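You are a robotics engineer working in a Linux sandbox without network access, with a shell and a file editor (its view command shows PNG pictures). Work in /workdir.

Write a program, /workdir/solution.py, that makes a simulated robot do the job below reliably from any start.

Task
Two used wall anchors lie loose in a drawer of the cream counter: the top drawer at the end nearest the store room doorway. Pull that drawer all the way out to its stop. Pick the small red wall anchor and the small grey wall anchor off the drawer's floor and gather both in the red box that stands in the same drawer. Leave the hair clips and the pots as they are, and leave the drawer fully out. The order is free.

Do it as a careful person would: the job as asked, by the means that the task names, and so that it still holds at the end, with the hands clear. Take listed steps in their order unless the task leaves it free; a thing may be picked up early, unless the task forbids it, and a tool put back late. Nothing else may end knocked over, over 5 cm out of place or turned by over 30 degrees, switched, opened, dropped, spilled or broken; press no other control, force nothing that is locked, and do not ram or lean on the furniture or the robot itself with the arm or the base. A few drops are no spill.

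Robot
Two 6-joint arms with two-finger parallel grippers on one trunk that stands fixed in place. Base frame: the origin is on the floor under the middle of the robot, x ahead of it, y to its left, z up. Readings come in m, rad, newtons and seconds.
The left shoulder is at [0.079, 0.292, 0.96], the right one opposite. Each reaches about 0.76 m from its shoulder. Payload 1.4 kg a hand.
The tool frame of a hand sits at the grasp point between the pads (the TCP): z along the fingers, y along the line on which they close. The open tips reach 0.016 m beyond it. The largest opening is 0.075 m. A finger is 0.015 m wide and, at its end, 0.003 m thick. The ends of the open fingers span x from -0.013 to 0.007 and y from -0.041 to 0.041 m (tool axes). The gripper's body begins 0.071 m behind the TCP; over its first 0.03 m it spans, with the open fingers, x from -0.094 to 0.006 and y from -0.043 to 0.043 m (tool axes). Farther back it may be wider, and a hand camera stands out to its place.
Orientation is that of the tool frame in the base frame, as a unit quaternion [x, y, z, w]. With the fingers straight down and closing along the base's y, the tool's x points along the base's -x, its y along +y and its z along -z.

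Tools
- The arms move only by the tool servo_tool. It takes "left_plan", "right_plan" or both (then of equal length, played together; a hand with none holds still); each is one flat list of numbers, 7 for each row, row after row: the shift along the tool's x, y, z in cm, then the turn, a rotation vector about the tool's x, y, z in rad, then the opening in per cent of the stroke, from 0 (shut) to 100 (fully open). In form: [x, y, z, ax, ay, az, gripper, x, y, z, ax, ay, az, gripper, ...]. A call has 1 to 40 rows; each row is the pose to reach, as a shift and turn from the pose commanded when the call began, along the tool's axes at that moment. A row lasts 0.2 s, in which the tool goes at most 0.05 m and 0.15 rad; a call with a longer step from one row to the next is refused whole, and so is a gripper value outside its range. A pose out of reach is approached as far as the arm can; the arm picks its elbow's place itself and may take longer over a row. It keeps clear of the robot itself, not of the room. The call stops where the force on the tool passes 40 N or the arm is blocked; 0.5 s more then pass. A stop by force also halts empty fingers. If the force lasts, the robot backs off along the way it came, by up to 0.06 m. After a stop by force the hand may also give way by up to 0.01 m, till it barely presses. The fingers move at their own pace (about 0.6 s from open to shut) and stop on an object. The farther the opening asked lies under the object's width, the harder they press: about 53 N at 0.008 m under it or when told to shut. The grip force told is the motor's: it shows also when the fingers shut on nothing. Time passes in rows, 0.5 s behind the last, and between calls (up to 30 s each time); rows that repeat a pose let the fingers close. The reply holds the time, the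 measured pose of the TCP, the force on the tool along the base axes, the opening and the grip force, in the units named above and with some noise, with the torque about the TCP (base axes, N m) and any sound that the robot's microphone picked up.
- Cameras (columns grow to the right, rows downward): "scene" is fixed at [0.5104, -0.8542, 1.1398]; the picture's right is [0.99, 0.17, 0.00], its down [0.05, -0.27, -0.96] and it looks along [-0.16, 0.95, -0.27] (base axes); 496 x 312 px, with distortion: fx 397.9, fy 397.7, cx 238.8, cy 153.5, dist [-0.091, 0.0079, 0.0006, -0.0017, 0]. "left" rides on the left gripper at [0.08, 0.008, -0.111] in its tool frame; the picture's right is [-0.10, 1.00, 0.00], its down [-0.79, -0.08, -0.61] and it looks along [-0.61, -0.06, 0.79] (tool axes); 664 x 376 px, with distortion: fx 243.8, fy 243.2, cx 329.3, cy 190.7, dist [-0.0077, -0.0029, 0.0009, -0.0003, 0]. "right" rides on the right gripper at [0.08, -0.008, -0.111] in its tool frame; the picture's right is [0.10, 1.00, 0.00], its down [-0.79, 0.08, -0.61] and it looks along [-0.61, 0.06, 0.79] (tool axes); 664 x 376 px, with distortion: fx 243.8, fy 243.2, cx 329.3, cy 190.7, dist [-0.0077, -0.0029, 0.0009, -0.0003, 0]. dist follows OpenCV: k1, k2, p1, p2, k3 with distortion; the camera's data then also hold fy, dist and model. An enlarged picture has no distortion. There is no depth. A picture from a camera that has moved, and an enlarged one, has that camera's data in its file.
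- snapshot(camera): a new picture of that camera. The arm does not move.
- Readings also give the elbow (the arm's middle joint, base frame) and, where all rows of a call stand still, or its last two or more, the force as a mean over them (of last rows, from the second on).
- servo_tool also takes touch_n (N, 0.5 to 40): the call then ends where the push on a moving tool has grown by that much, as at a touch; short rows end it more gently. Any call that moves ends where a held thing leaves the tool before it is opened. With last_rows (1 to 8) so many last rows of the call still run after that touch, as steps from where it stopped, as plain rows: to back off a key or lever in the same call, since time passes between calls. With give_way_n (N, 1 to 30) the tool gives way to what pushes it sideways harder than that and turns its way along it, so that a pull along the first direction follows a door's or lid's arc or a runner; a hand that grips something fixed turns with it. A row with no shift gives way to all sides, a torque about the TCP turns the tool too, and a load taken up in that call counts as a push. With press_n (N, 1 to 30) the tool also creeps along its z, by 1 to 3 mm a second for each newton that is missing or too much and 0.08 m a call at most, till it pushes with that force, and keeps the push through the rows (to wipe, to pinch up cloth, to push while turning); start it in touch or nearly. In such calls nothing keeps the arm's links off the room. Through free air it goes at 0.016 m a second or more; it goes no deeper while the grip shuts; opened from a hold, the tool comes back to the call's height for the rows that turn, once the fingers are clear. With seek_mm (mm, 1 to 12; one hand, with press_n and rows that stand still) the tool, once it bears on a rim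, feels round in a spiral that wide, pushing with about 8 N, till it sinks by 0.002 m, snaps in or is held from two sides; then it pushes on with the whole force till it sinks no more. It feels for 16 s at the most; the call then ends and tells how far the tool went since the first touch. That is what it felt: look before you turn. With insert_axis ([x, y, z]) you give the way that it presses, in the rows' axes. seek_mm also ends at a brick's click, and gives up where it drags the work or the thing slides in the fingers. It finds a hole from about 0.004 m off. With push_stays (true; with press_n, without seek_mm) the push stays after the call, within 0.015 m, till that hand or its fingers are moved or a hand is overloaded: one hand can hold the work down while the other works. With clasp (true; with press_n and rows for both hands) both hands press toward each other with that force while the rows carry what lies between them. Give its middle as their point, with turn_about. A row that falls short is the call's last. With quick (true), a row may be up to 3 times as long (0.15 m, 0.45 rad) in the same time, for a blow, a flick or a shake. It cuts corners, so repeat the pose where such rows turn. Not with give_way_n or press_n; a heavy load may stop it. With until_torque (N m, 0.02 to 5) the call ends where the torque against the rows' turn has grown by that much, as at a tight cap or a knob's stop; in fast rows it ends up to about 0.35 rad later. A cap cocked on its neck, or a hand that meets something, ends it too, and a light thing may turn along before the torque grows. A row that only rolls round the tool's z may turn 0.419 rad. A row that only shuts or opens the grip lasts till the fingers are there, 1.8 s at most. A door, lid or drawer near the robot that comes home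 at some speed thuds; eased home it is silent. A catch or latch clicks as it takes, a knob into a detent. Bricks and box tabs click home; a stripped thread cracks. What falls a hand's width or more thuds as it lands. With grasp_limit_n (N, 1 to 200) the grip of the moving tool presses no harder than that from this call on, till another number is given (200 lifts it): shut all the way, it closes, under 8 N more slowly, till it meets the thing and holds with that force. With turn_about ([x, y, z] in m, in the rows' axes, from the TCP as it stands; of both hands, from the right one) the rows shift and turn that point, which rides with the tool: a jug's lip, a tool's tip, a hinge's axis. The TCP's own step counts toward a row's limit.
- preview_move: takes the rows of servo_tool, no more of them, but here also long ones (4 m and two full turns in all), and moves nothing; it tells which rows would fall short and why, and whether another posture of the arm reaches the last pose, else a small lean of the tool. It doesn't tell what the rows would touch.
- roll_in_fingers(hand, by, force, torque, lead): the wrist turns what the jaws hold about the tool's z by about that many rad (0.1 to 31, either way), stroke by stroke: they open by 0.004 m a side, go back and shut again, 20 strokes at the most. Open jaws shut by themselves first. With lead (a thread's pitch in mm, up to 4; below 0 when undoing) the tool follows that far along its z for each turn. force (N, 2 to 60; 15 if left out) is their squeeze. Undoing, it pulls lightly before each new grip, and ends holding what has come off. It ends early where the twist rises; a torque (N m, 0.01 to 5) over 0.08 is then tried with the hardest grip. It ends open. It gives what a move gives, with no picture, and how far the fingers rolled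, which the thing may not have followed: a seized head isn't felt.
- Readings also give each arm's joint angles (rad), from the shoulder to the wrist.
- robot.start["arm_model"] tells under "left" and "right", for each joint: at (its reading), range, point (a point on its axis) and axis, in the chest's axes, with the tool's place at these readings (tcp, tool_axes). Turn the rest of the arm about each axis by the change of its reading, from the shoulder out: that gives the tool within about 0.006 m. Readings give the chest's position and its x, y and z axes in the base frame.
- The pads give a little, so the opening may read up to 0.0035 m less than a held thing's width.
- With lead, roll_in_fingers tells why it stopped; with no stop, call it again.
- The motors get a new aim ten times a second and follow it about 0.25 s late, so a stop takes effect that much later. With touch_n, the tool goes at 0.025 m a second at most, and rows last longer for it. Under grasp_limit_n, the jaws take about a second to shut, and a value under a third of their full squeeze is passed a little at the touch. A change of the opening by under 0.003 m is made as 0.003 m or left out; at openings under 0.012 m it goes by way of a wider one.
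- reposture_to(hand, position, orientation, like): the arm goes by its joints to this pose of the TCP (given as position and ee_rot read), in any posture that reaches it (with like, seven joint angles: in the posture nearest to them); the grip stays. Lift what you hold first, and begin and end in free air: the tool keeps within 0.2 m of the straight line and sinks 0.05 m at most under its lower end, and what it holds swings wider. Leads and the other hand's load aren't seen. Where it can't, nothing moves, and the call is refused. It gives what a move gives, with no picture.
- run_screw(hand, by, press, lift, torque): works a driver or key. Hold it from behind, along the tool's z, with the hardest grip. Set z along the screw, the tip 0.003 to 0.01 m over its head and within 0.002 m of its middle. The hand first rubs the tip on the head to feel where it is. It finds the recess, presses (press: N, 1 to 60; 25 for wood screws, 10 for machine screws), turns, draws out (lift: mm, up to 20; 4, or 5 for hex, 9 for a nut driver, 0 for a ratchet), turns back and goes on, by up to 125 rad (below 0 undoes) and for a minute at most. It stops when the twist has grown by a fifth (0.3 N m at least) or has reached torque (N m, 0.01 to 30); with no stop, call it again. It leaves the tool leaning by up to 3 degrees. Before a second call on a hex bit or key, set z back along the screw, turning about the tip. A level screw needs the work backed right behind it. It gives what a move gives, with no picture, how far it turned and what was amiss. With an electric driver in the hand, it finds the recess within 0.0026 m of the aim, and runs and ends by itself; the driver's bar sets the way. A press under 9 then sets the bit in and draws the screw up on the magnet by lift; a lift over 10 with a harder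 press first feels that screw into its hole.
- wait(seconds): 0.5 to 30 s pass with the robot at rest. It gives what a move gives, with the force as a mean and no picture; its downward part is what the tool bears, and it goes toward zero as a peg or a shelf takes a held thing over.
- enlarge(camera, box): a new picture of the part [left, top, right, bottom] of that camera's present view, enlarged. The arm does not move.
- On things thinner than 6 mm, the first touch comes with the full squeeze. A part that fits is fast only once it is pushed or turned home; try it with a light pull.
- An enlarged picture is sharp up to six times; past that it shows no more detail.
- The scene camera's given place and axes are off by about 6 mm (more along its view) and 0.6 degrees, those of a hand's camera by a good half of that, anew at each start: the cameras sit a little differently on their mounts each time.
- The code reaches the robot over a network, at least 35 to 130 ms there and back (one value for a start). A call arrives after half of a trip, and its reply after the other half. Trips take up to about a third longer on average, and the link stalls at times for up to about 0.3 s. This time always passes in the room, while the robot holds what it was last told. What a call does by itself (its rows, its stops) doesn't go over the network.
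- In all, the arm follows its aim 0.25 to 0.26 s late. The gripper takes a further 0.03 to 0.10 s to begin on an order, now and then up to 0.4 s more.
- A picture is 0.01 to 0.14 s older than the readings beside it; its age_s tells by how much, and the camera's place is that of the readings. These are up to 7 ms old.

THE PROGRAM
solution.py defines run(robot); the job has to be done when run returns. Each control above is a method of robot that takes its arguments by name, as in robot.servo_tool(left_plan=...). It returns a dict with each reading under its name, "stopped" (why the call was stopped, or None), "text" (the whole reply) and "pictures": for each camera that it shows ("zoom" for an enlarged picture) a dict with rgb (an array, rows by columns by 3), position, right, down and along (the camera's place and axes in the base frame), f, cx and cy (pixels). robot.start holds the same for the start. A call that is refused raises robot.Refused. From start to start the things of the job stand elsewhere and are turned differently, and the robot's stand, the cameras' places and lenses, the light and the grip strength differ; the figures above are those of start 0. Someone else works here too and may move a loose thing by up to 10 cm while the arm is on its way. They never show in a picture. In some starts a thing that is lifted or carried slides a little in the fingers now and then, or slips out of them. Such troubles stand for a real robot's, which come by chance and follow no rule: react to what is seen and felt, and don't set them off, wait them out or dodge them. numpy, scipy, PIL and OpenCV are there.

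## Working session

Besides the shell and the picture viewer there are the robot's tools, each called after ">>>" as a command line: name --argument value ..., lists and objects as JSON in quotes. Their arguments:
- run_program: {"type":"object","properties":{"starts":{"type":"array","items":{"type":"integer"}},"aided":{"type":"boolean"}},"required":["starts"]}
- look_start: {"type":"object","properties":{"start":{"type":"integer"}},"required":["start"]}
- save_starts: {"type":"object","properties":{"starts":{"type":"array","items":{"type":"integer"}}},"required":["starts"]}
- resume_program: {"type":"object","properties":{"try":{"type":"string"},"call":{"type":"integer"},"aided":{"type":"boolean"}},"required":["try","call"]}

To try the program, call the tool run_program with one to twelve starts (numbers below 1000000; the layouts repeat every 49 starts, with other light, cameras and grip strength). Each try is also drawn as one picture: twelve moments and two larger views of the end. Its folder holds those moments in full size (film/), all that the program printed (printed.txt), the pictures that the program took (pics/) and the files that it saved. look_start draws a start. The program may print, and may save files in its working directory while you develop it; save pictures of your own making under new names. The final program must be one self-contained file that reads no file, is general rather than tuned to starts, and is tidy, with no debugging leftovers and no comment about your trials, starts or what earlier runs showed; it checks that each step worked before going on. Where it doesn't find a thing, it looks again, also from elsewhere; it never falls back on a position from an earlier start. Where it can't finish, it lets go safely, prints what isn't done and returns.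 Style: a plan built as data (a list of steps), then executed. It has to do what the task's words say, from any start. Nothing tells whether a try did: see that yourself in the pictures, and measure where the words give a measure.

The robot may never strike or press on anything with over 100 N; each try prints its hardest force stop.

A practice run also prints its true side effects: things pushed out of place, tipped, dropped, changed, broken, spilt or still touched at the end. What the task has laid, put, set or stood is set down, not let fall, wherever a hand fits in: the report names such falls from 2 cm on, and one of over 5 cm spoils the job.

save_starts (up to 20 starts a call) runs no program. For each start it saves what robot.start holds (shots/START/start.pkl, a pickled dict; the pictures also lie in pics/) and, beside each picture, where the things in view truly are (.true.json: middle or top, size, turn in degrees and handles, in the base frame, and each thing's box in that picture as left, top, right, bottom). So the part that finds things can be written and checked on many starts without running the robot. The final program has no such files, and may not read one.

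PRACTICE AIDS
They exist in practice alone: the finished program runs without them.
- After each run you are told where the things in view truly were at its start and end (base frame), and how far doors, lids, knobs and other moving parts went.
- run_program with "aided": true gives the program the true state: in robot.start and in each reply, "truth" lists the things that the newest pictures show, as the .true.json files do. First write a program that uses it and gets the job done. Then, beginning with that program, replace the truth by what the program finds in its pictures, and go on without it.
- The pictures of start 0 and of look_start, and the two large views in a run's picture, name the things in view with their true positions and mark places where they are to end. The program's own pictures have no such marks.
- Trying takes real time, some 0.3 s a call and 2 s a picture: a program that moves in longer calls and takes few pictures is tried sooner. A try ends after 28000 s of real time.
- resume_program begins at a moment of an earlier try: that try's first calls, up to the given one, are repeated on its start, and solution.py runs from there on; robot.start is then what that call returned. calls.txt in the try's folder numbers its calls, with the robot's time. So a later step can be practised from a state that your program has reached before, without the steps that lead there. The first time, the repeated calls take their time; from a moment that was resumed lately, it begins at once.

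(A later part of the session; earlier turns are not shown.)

View /workdir/view/a.png

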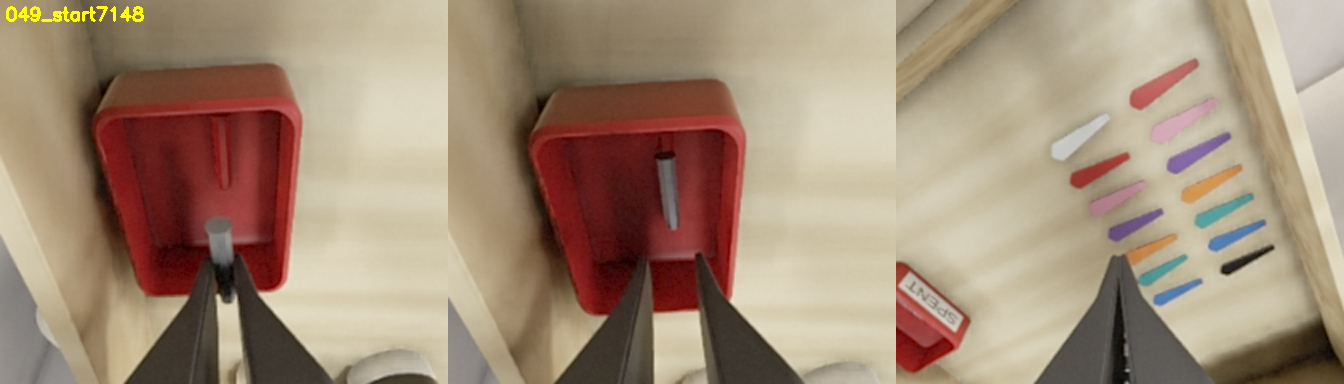

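View /workdir/view/b.png

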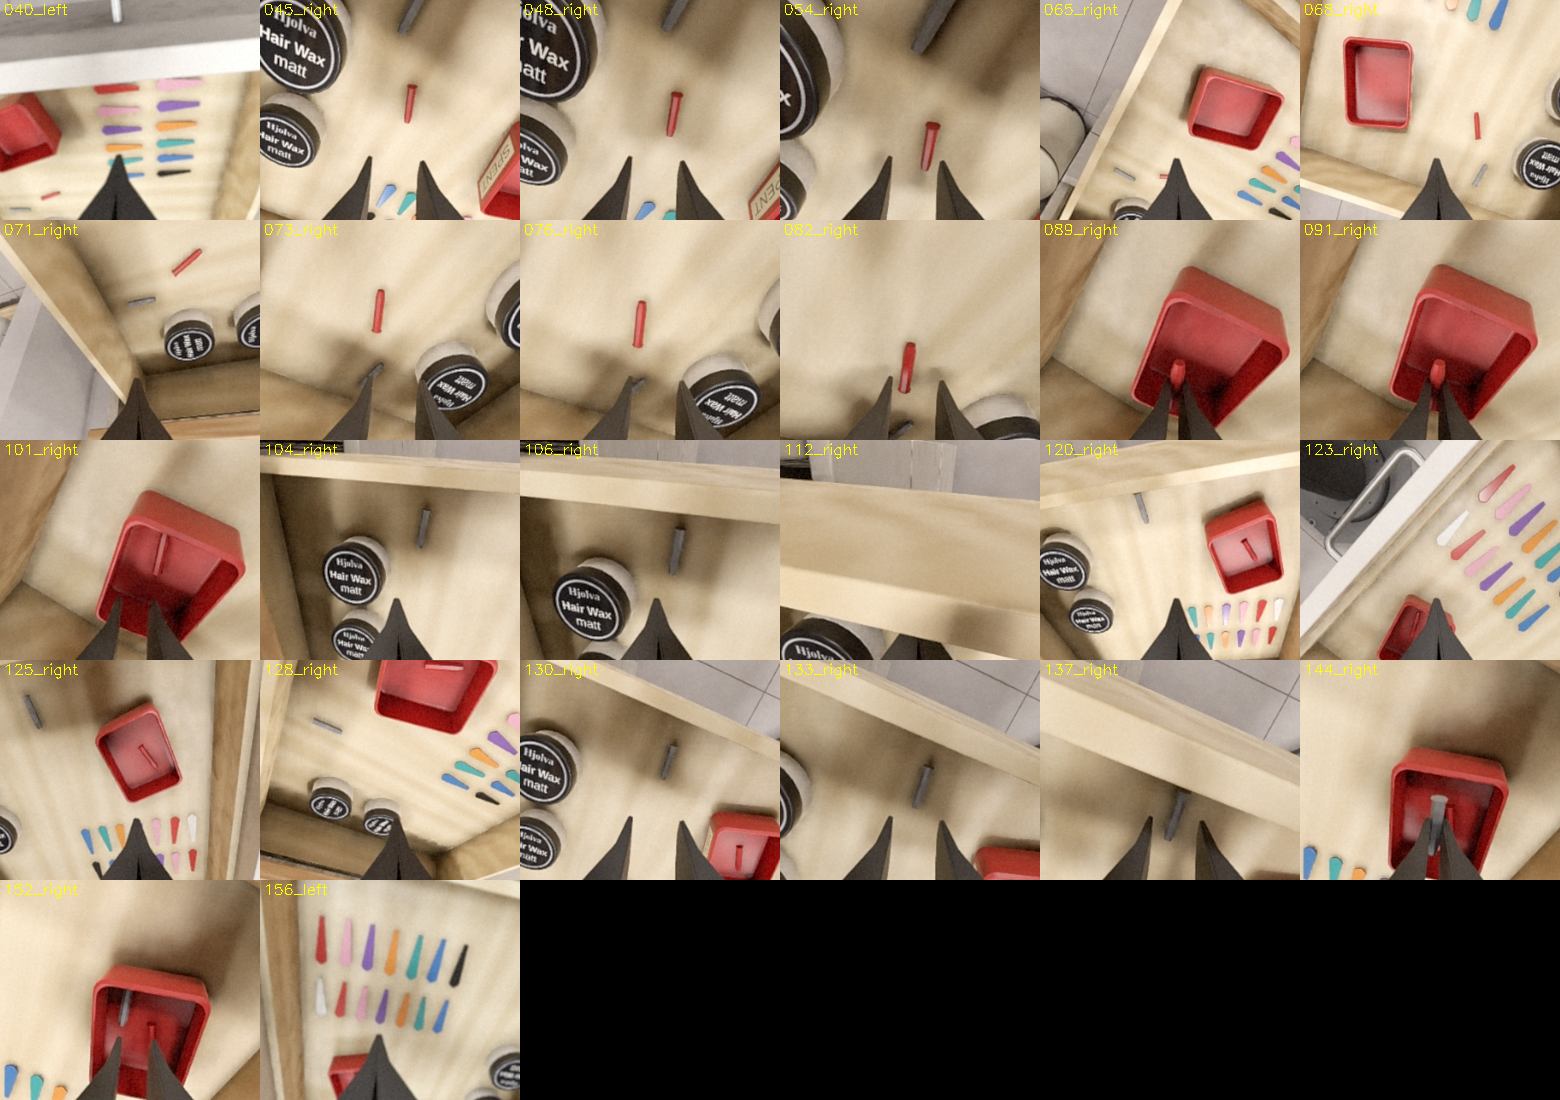

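View /workdir/view/c.png

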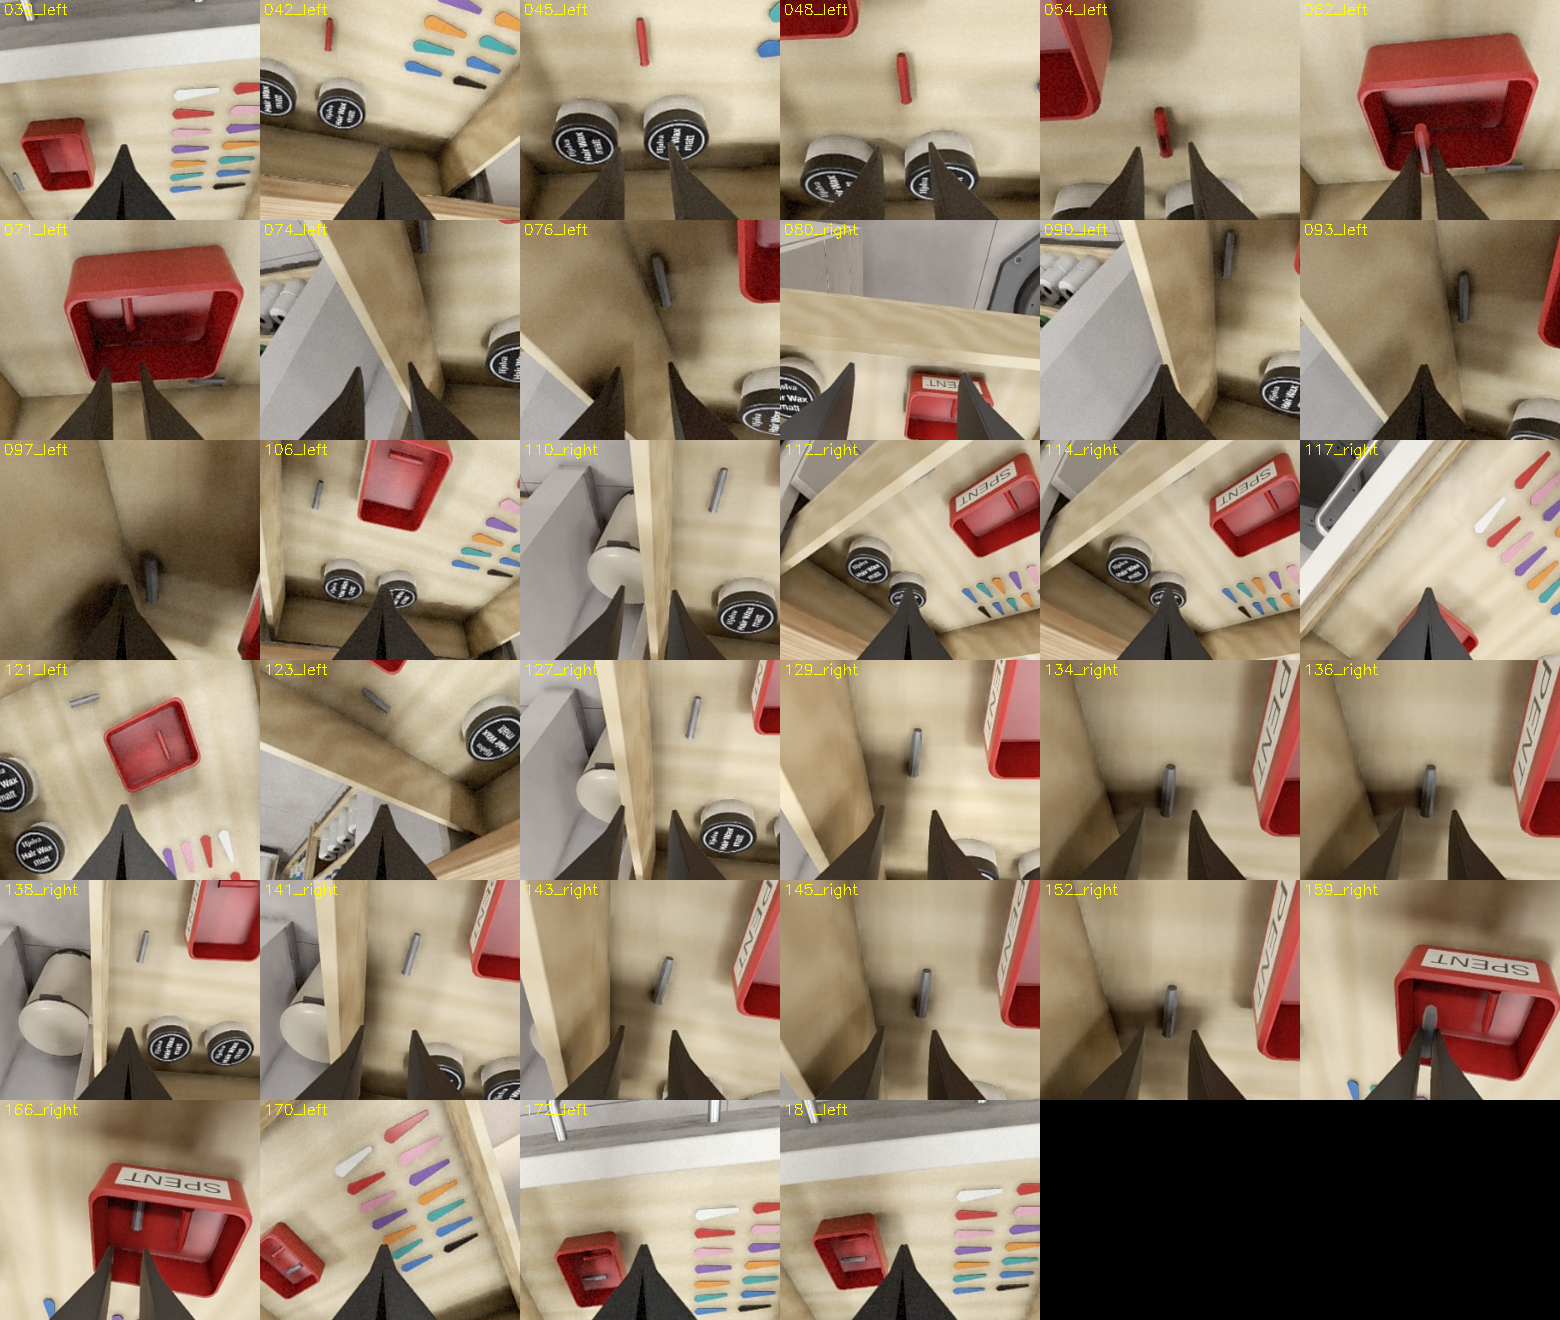

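>>> run_program --starts '[7157,7158,7159,7160,7161,7162,7163,7164,7165,7166,7167,7168]'

```text
start 7157: the program ran to its end; ended at 245 s after 80 calls; force stops 0; side effects: none; picture: runs/050_start7157/film.png
truly, at the start (base frame, m): grooming counter far right top drawer middle [0.859, 0.05, 0.729], slid to 0.0 (shut 0.0, open 0.39)
truly, at the end (base frame, m): grooming counter far right top drawer middle [0.47, 0.05, 0.729], slid to 0.3893 (shut 0.0, open 0.39); wall anchor middle [0.412, -0.103, 0.703], turned -101.0 degrees; spent battery box middle [0.411, -0.089, 0.719], turned 77.0 degrees; wall anchor middle [0.393, -0.106, 0.703], turned -100.0 degrees
truly, parts that move: grooming counter far right top drawer slides from 0 (shut) to 390 (open) mm: 0 at the start, 0 to 390 on the way, 389.3 at the end; grooming counter far right second drawer slides from 0 (shut) to 390 (open) mm: 0 at the start, 0 to 0 on the way, 0 at the end; pink toothbrush button slides from 0 (shut) to 3 (open) mm: -0 at the start, -0 to -0 on the way, -0 at the end

start 7158: the program ran to its end; ended at 371 s after 84 calls; force stops 0; side effects: countera was not taken as far as it goes; picture: runs/050_start7158/film.png
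truly, at the start (base frame, m): grooming counter far right top drawer middle [0.678, 0.325, 0.729], slid to 0.0 (shut 0.0, open 0.39); hair brush middle [0.458, 0.405, 0.895], turned -43.0 degrees; hair roller middle [0.092, 0.757, 0.912], turned -135.0 degrees; hair dryer middle [0.565, 0.618, 0.918], turned -45.0 degrees; hair roller middle [0.269, 0.856, 0.938], turned -135.0 degrees; hair roller middle [0.035, 0.813, 0.912], turned -135.0 degrees; heated roller set middle [0.191, 0.884, 0.912], turned -45.0 degrees; hair roller middle [0.233, 0.891, 0.938], turned -135.0 degrees; roller set lid middle [0.204, 0.897, 0.974], turned to -0.0 degrees (shut 0.0, open 105.0); hair roller middle [0.198, 0.926, 0.938], turned -135.0 degrees
truly, at the end (base frame, m): grooming counter far right top drawer middle [0.463, 0.11, 0.729], slid to 0.3043 (shut 0.0, open 0.39); wall anchor middle [0.458, -0.009, 0.703], turned -63.0 degrees; spent battery box middle [0.474, -0.01, 0.719], turned 120.0 degrees; wall anchor middle [0.64, 0.129, 0.7], turned -45.0 degrees; hair brush middle [0.458, 0.405, 0.895], turned -43.0 degrees; hair roller middle [0.092, 0.757, 0.912], turned -135.0 degrees; hair dryer middle [0.565, 0.618, 0.918], turned -45.0 degrees; hair clip middle [0.405, 0.203, 0.699], turned -47.0 degrees; hair clip middle [0.427, 0.224, 0.699], turned -43.0 degrees; hair clip middle [0.385, 0.182, 0.699], turned -46.0 degrees; hair clip middle [0.364, 0.161, 0.699], turned -45.0 degrees; hair clip middle [0.342, 0.14, 0.699], turned -46.0 degrees; hair roller middle [0.035, 0.813, 0.912], turned -135.0 degrees
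truly, parts that move: grooming counter far right top drawer slides from 0 (shut) to 390 (open) mm: 0 at the start, 0 to 304.8 on the way, 304.3 at the end; roller set lid turns from 0 (shut) to 105 (open) degrees: -0 at the start, -0 to -0 on the way, -0 at the end; pink toothbrush button slides from 0 (shut) to 3 (open) mm: -0 at the start, -0 to -0 on the way, -0 at the end; blue toothbrush button slides from 0 (shut) to 3 (open) mm: -0 at the start, -0 to -0 on the way, -0 at the end; grooming counter far right second drawer slides from 0 (shut) to 390 (open) mm: 0 at the start, 0 to 0 on the way, 0 at the end
Not done: bring the drawer to its stop (the robot's own frame stands in the drawer's way)
Not done: put the grey anchor in the box (there is no room to take the anchor)

start 7159: the program ran to its end; ended at 242 s after 77 calls; force stops 0; side effects: none; picture: runs/050_start7159/film.png
truly, at the start (base frame, m): grooming counter far right top drawer middle [0.759, 0.05, 0.729], slid to 0.0 (shut 0.0, open 0.39); hair brush middle [0.66, 0.262, 0.895], turned -88.0 degrees; electric toothbrush middle [0.74, -0.05, 0.988], turned -90.0 degrees
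truly, at the end (base frame, m): grooming counter far right top drawer middle [0.37, 0.05, 0.729], slid to 0.3889 (shut 0.0, open 0.39); wall anchor middle [0.364, 0.048, 0.703], turned 63.0 degrees; spent battery box middle [0.36, 0.037, 0.719], turned 63.0 degrees; wall anchor middle [0.34, 0.018, 0.703], turned 157.0 degrees; hair clip middle [0.326, 0.138, 0.699], turned -87.0 degrees
truly, parts that move: grooming counter far right top drawer slides from 0 (shut) to 390 (open) mm: 0 at the start, 0 to 390 on the way, 388.9 at the end; grooming counter far right second drawer slides from 0 (shut) to 390 (open) mm: 0 at the start, 0 to 0 on the way, 0 at the end; blue toothbrush button slides from 0 (shut) to 3 (open) mm: -0 at the start, -0 to -0 on the way, -0 at the end

start 7160: the program ran to its end; ended at 233 s after 73 calls; force stops 0; side effects: none; picture: runs/050_start7160/film.png
truly, at the start (base frame, m): grooming counter far right top drawer middle [0.809, 0.05, 0.729], slid to 0.0 (shut 0.0, open 0.39)
truly, at the end (base frame, m): grooming counter far right top drawer middle [0.42, 0.05, 0.729], slid to 0.3895 (shut 0.0, open 0.39); wall anchor middle [0.34, -0.063, 0.703], turned 112.0 degrees; spent battery box middle [0.335, -0.062, 0.719], turned -57.0 degrees; wall anchor middle [0.318, -0.073, 0.703], turned -69.0 degrees
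truly, parts that move: grooming counter far right top drawer slides from 0 (shut) to 390 (open) mm: 0 at the start, 0 to 390 on the way, 389.5 at the end; grooming counter far right second drawer slides from 0 (shut) to 390 (open) mm: 0 at the start, 0 to 0 on the way, 0 at the end; pink toothbrush button slides from 0 (shut) to 3 (open) mm: -0 at the start, -0 to -0 on the way, -0 at the end; blue toothbrush button slides from 0 (shut) to 3 (open) mm: -0 at the start, -0 to -0 on the way, -0 at the end

start 7161: the program ran to its end; ended at 289 s after 91 calls; force stops 0; side effects: none; picture: runs/050_start7161/film.png
truly, at the start (base frame, m): grooming counter far right top drawer middle [0.809, 0.05, 0.729], slid to 0.0 (shut 0.0, open 0.39); hair brush middle [0.71, 0.262, 0.895], turned -88.0 degrees
truly, at the end (base frame, m): grooming counter far right top drawer middle [0.419, 0.05, 0.729], slid to 0.3899 (shut 0.0, open 0.39); wall anchor middle [0.31, -0.067, 0.703], turned 97.0 degrees; spent battery box middle [0.325, -0.078, 0.719], turned 104.0 degrees; wall anchor middle [0.328, -0.092, 0.703], turned -93.0 degrees; hair clip middle [0.295, 0.118, 0.699], turned -90.0 degrees; hair clip middle [0.326, 0.12, 0.699], turned -91.0 degrees; hair clip middle [0.355, 0.12, 0.699], turned -91.0 degrees
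truly, parts that move: grooming counter far right top drawer slides from 0 (shut) to 390 (open) mm: 0 at the start, 0 to 390 on the way, 389.9 at the end; grooming counter far right second drawer slides from 0 (shut) to 390 (open) mm: 0 at the start, 0 to 0 on the way, 0 at the end; pink toothbrush button slides from 0 (shut) to 3 (open) mm: -0 at the start, -0 to -0 on the way, -0 at the end

start 7162: the program ran to its end; ended at 301 s after 91 calls; force stops 0; side effects: none; picture: runs/050_start7162/film.png
truly, at the start (base frame, m): grooming counter far right top drawer middle [0.859, 0.05, 0.729], slid to 0.0 (shut 0.0, open 0.39)
truly, at the end (base frame, m): grooming counter far right top drawer middle [0.469, 0.05, 0.729], slid to 0.3898 (shut 0.0, open 0.39); wall anchor middle [0.353, -0.096, 0.703], turned -81.0 degrees; spent battery box middle [0.364, -0.107, 0.719], turned -86.0 degrees; wall anchor middle [0.368, -0.123, 0.703], turned -81.0 degrees; hair clip middle [0.345, 0.129, 0.699], turned -90.0 degrees
truly, parts that move: grooming counter far right top drawer slides from 0 (shut) to 390 (open) mm: 0 at the start, 0 to 390 on the way, 389.8 at the end; grooming counter far right second drawer slides from 0 (shut) to 390 (open) mm: 0 at the start, 0 to 0 on the way, 0 at the end; pink toothbrush button slides from 0 (shut) to 3 (open) mm: -0 at the start, -0 to -0 on the way, -0 at the end

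start 7163: the program ran to its end; ended at 241 s after 74 calls; force stops 0; side effects: none; picture: runs/050_start7163/film.png
truly, at the start (base frame, m): grooming counter far right top drawer middle [0.809, 0.05, 0.729], slid to 0.0 (shut 0.0, open 0.39); hair brush middle [0.71, 0.262, 0.895], turned -88.0 degrees
truly, at the end (base frame, m): grooming counter far right top drawer middle [0.42, 0.05, 0.729], slid to 0.3897 (shut 0.0, open 0.39); wall anchor middle [0.35, -0.087, 0.703], turned -113.0 degrees; spent battery box middle [0.337, -0.098, 0.719], turned 42.0 degrees; wall anchor middle [0.319, -0.119, 0.703], turned 122.0 degrees; hair clip middle [0.295, 0.154, 0.699], turned -90.0 degrees; hair clip middle [0.326, 0.155, 0.699], turned -91.0 degrees
truly, parts that move: grooming counter far right top drawer slides from 0 (shut) to 390 (open) mm: 0 at the start, 0 to 390 on the way, 389.7 at the end; grooming counter far right second drawer slides from 0 (shut) to 390 (open) mm: 0 at the start, 0 to 0 on the way, 0 at the end; pink toothbrush button slides from 0 (shut) to 3 (open) mm: -0 at the start, -0 to -0 on the way, -0 at the end

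start 7164: the program ran to its end; ended at 229 s after 73 calls; force stops 0; side effects: none; picture: runs/050_start7164/film.png
truly, at the start (base frame, m): grooming counter far right top drawer middle [0.809, 0.05, 0.729], slid to 0.0 (shut 0.0, open 0.39); electric toothbrush middle [0.79, -0.05, 0.988], turned -90.0 degrees
truly, at the end (base frame, m): grooming counter far right top drawer middle [0.42, 0.05, 0.729], slid to 0.3896 (shut 0.0, open 0.39); wall anchor middle [0.344, -0.089, 0.703], turned -102.0 degrees; spent battery box middle [0.333, -0.096, 0.719], turned -135.0 degrees; wall anchor middle [0.328, -0.092, 0.703], turned -114.0 degrees; hair clip middle [0.415, 0.185, 0.699], turned -91.0 degrees; hair clip middle [0.295, 0.11, 0.699], turned -87.0 degrees
truly, parts that move: grooming counter far right top drawer slides from 0 (shut) to 390 (open) mm: 0 at the start, 0 to 390 on the way, 389.6 at the end; blue toothbrush button slides from 0 (shut) to 3 (open) mm: -0 at the start, -0 to -0 on the way, -0 at the end; grooming counter far right second drawer slides from 0 (shut) to 390 (open) mm: 0 at the start, 0 to 0 on the way, 0 at the end; pink toothbrush button slides from 0 (shut) to 3 (open) mm: -0 at the start, -0 to -0 on the way, -0 at the end

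start 7165: the program ran to its end; ended at 237 s after 77 calls; force stops 0; side effects: none; picture: runs/050_start7165/film.png
truly, at the start (base frame, m): grooming counter far right top drawer middle [0.809, 0.05, 0.729], slid to 0.0 (shut 0.0, open 0.39); hair brush middle [0.71, 0.262, 0.895], turned -88.0 degrees
truly, at the end (base frame, m): grooming counter far right top drawer middle [0.42, 0.05, 0.729], slid to 0.3895 (shut 0.0, open 0.39); wall anchor middle [0.341, -0.042, 0.703], turned 72.0 degrees; spent battery box middle [0.333, -0.038, 0.719], turned -18.0 degrees; wall anchor middle [0.317, -0.046, 0.703], turned 72.0 degrees
truly, parts that move: grooming counter far right top drawer slides from 0 (shut) to 390 (open) mm: 0 at the start, 0 to 390 on the way, 389.5 at the end; grooming counter far right second drawer slides from 0 (shut) to 390 (open) mm: 0 at the start, 0 to 0 on the way, 0 at the end; pink toothbrush button slides from 0 (shut) to 3 (open) mm: -0 at the start, -0 to -0 on the way, -0 at the end; blue toothbrush button slides from 0 (shut) to 3 (open) mm: -0 at the start, -0 to -0 on the way, -0 at the end

start 7166: the program ran to its end; ended at 243 s after 77 calls; force stops 0; side effects: none; picture: runs/050_start7166/film.png
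truly, at the start (base frame, m): grooming counter far right top drawer middle [0.859, 0.1, 0.729], slid to 0.0 (shut 0.0, open 0.39); hair brush middle [0.76, 0.313, 0.895], turned -88.0 degrees
truly, at the end (base frame, m): grooming counter far right top drawer middle [0.469, 0.1, 0.729], slid to 0.3898 (shut 0.0, open 0.39); wall anchor middle [0.412, 0.022, 0.703], turned 92.0 degrees; spent battery box middle [0.413, 0.007, 0.719], turned 89.0 degrees; wall anchor middle [0.404, 0.018, 0.704], turned 92.0 degrees; hair clip middle [0.345, 0.193, 0.699], turned -90.0 degrees; hair clip middle [0.376, 0.195, 0.699], turned -91.0 degrees; hair clip middle [0.405, 0.195, 0.699], turned -91.0 degrees; hair clip middle [0.435, 0.194, 0.699], turned -90.0 degrees
truly, parts that move: grooming counter far right top drawer slides from 0 (shut) to 390 (open) mm: 0 at the start, 0 to 390 on the way, 389.8 at the end; grooming counter far right second drawer slides from 0 (shut) to 390 (open) mm: 0 at the start, 0 to 0 on the way, 0 at the end; pink toothbrush button slides from 0 (shut) to 3 (open) mm: -0 at the start, -0 to -0 on the way, -0 at the end; blue toothbrush button slides from 0 (shut) to 3 (open) mm: -0 at the start, -0 to -0 on the way, -0 at the end

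start 7167: the program ran to its end; ended at 314 s after 95 calls; force stops 0; side effects: none; picture: runs/050_start7167/film.png
truly, at the start (base frame, m): grooming counter far right top drawer middle [0.809, 0.05, 0.729], slid to 0.0 (shut 0.0, open 0.39); hair brush middle [0.71, 0.262, 0.895], turned -88.0 degrees
truly, at the end (base frame, m): grooming counter far right top drawer middle [0.42, 0.05, 0.729], slid to 0.3891 (shut 0.0, open 0.39); wall anchor middle [0.445, -0.084, 0.703], turned -166.0 degrees; spent battery box middle [0.446, -0.096, 0.719], turned 104.0 degrees; wall anchor middle [0.447, -0.113, 0.703], turned 11.0 degrees; hair clip middle [0.38, 0.213, 0.699], turned -90.0 degrees; hair clip middle [0.411, 0.215, 0.699], turned -91.0 degrees; hair clip middle [0.44, 0.215, 0.699], turned -91.0 degrees
truly, parts that move: grooming counter far right top drawer slides from 0 (shut) to 390 (open) mm: 0 at the start, 0 to 390 on the way, 389.1 at the end; grooming counter far right second drawer slides from 0 (shut) to 390 (open) mm: 0 at the start, 0 to 0 on the way, 0 at the end; pink toothbrush button slides from 0 (shut) to 3 (open) mm: -0 at the start, -0 to -0 on the way, -0 at the end

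start 7168: the program ran to its end; ended at 287 s after 89 calls; force stops 0; side effects: none; picture: runs/050_start7168/film.png
truly, at the start (base frame, m): grooming counter far right top drawer middle [0.859, 0.05, 0.729], slid to 0.0 (shut 0.0, open 0.39)
truly, at the end (base frame, m): grooming counter far right top drawer middle [0.469, 0.05, 0.729], slid to 0.39 (shut 0.0, open 0.39); wall anchor middle [0.388, -0.071, 0.703], turned -92.0 degrees; spent battery box middle [0.387, -0.058, 0.719], turned -91.0 degrees; wall anchor middle [0.368, -0.058, 0.703], turned 78.0 degrees
truly, parts that move: grooming counter far right top drawer slides from 0 (shut) to 390 (open) mm: 0 at the start, 0 to 390 on the way, 390 at the end; grooming counter far right second drawer slides from 0 (shut) to 390 (open) mm: 0 at the start, 0 to 0 on the way, 0 at the end; pink toothbrush button slides from 0 (shut) to 3 (open) mm: -0 at the start, -0 to -0 on the way, -0 at the end
```

>>> run_program --starts '[7169]'

```text
start 7169: the program ran to its end; ended at 237 s after 75 calls; force stops 0; side effects: none; picture: runs/051_start7169/film.png
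truly, at the start (base frame, m): grooming counter far right top drawer middle [0.859, 0.0, 0.729], slid to 0.0 (shut 0.0, open 0.39)
truly, at the end (base frame, m): grooming counter far right top drawer middle [0.47, 0.0, 0.729], slid to 0.3895 (shut 0.0, open 0.39); wall anchor middle [0.414, -0.128, 0.703], turned -68.0 degrees; spent battery box middle [0.387, -0.127, 0.719], turned -162.0 degrees; wall anchor middle [0.376, -0.142, 0.703], turned -115.0 degrees
truly, parts that move: grooming counter far right top drawer slides from 0 (shut) to 390 (open) mm: 0 at the start, 0 to 390 on the way, 389.5 at the end; grooming counter far right second drawer slides from 0 (shut) to 390 (open) mm: 0 at the start, 0 to 0 on the way, 0 at the end; pink toothbrush button slides from 0 (shut) to 3 (open) mm: -0 at the start, -0 to -0 on the way, -0 at the end; blue toothbrush button slides from 0 (shut) to 3 (open) mm: -0 at the start, -0 to -0 on the way, -0 at the end
```

```bash
cd /workdir && md5sum solution.py final_v5.py && python -m py_compile solution.py && wc -l solution.py && grep -nE "open\(|pickle|imwrite|truth|np\.load|\.save\(" solution.py; echo "grep rc: $?"
```

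```text
b5f1799c05076094c2a86b6f6d5d7cc9  solution.py
b5f1799c05076094c2a86b6f6d5d7cc9  final_v5.py
1657 solution.py
grep rc: 1
```

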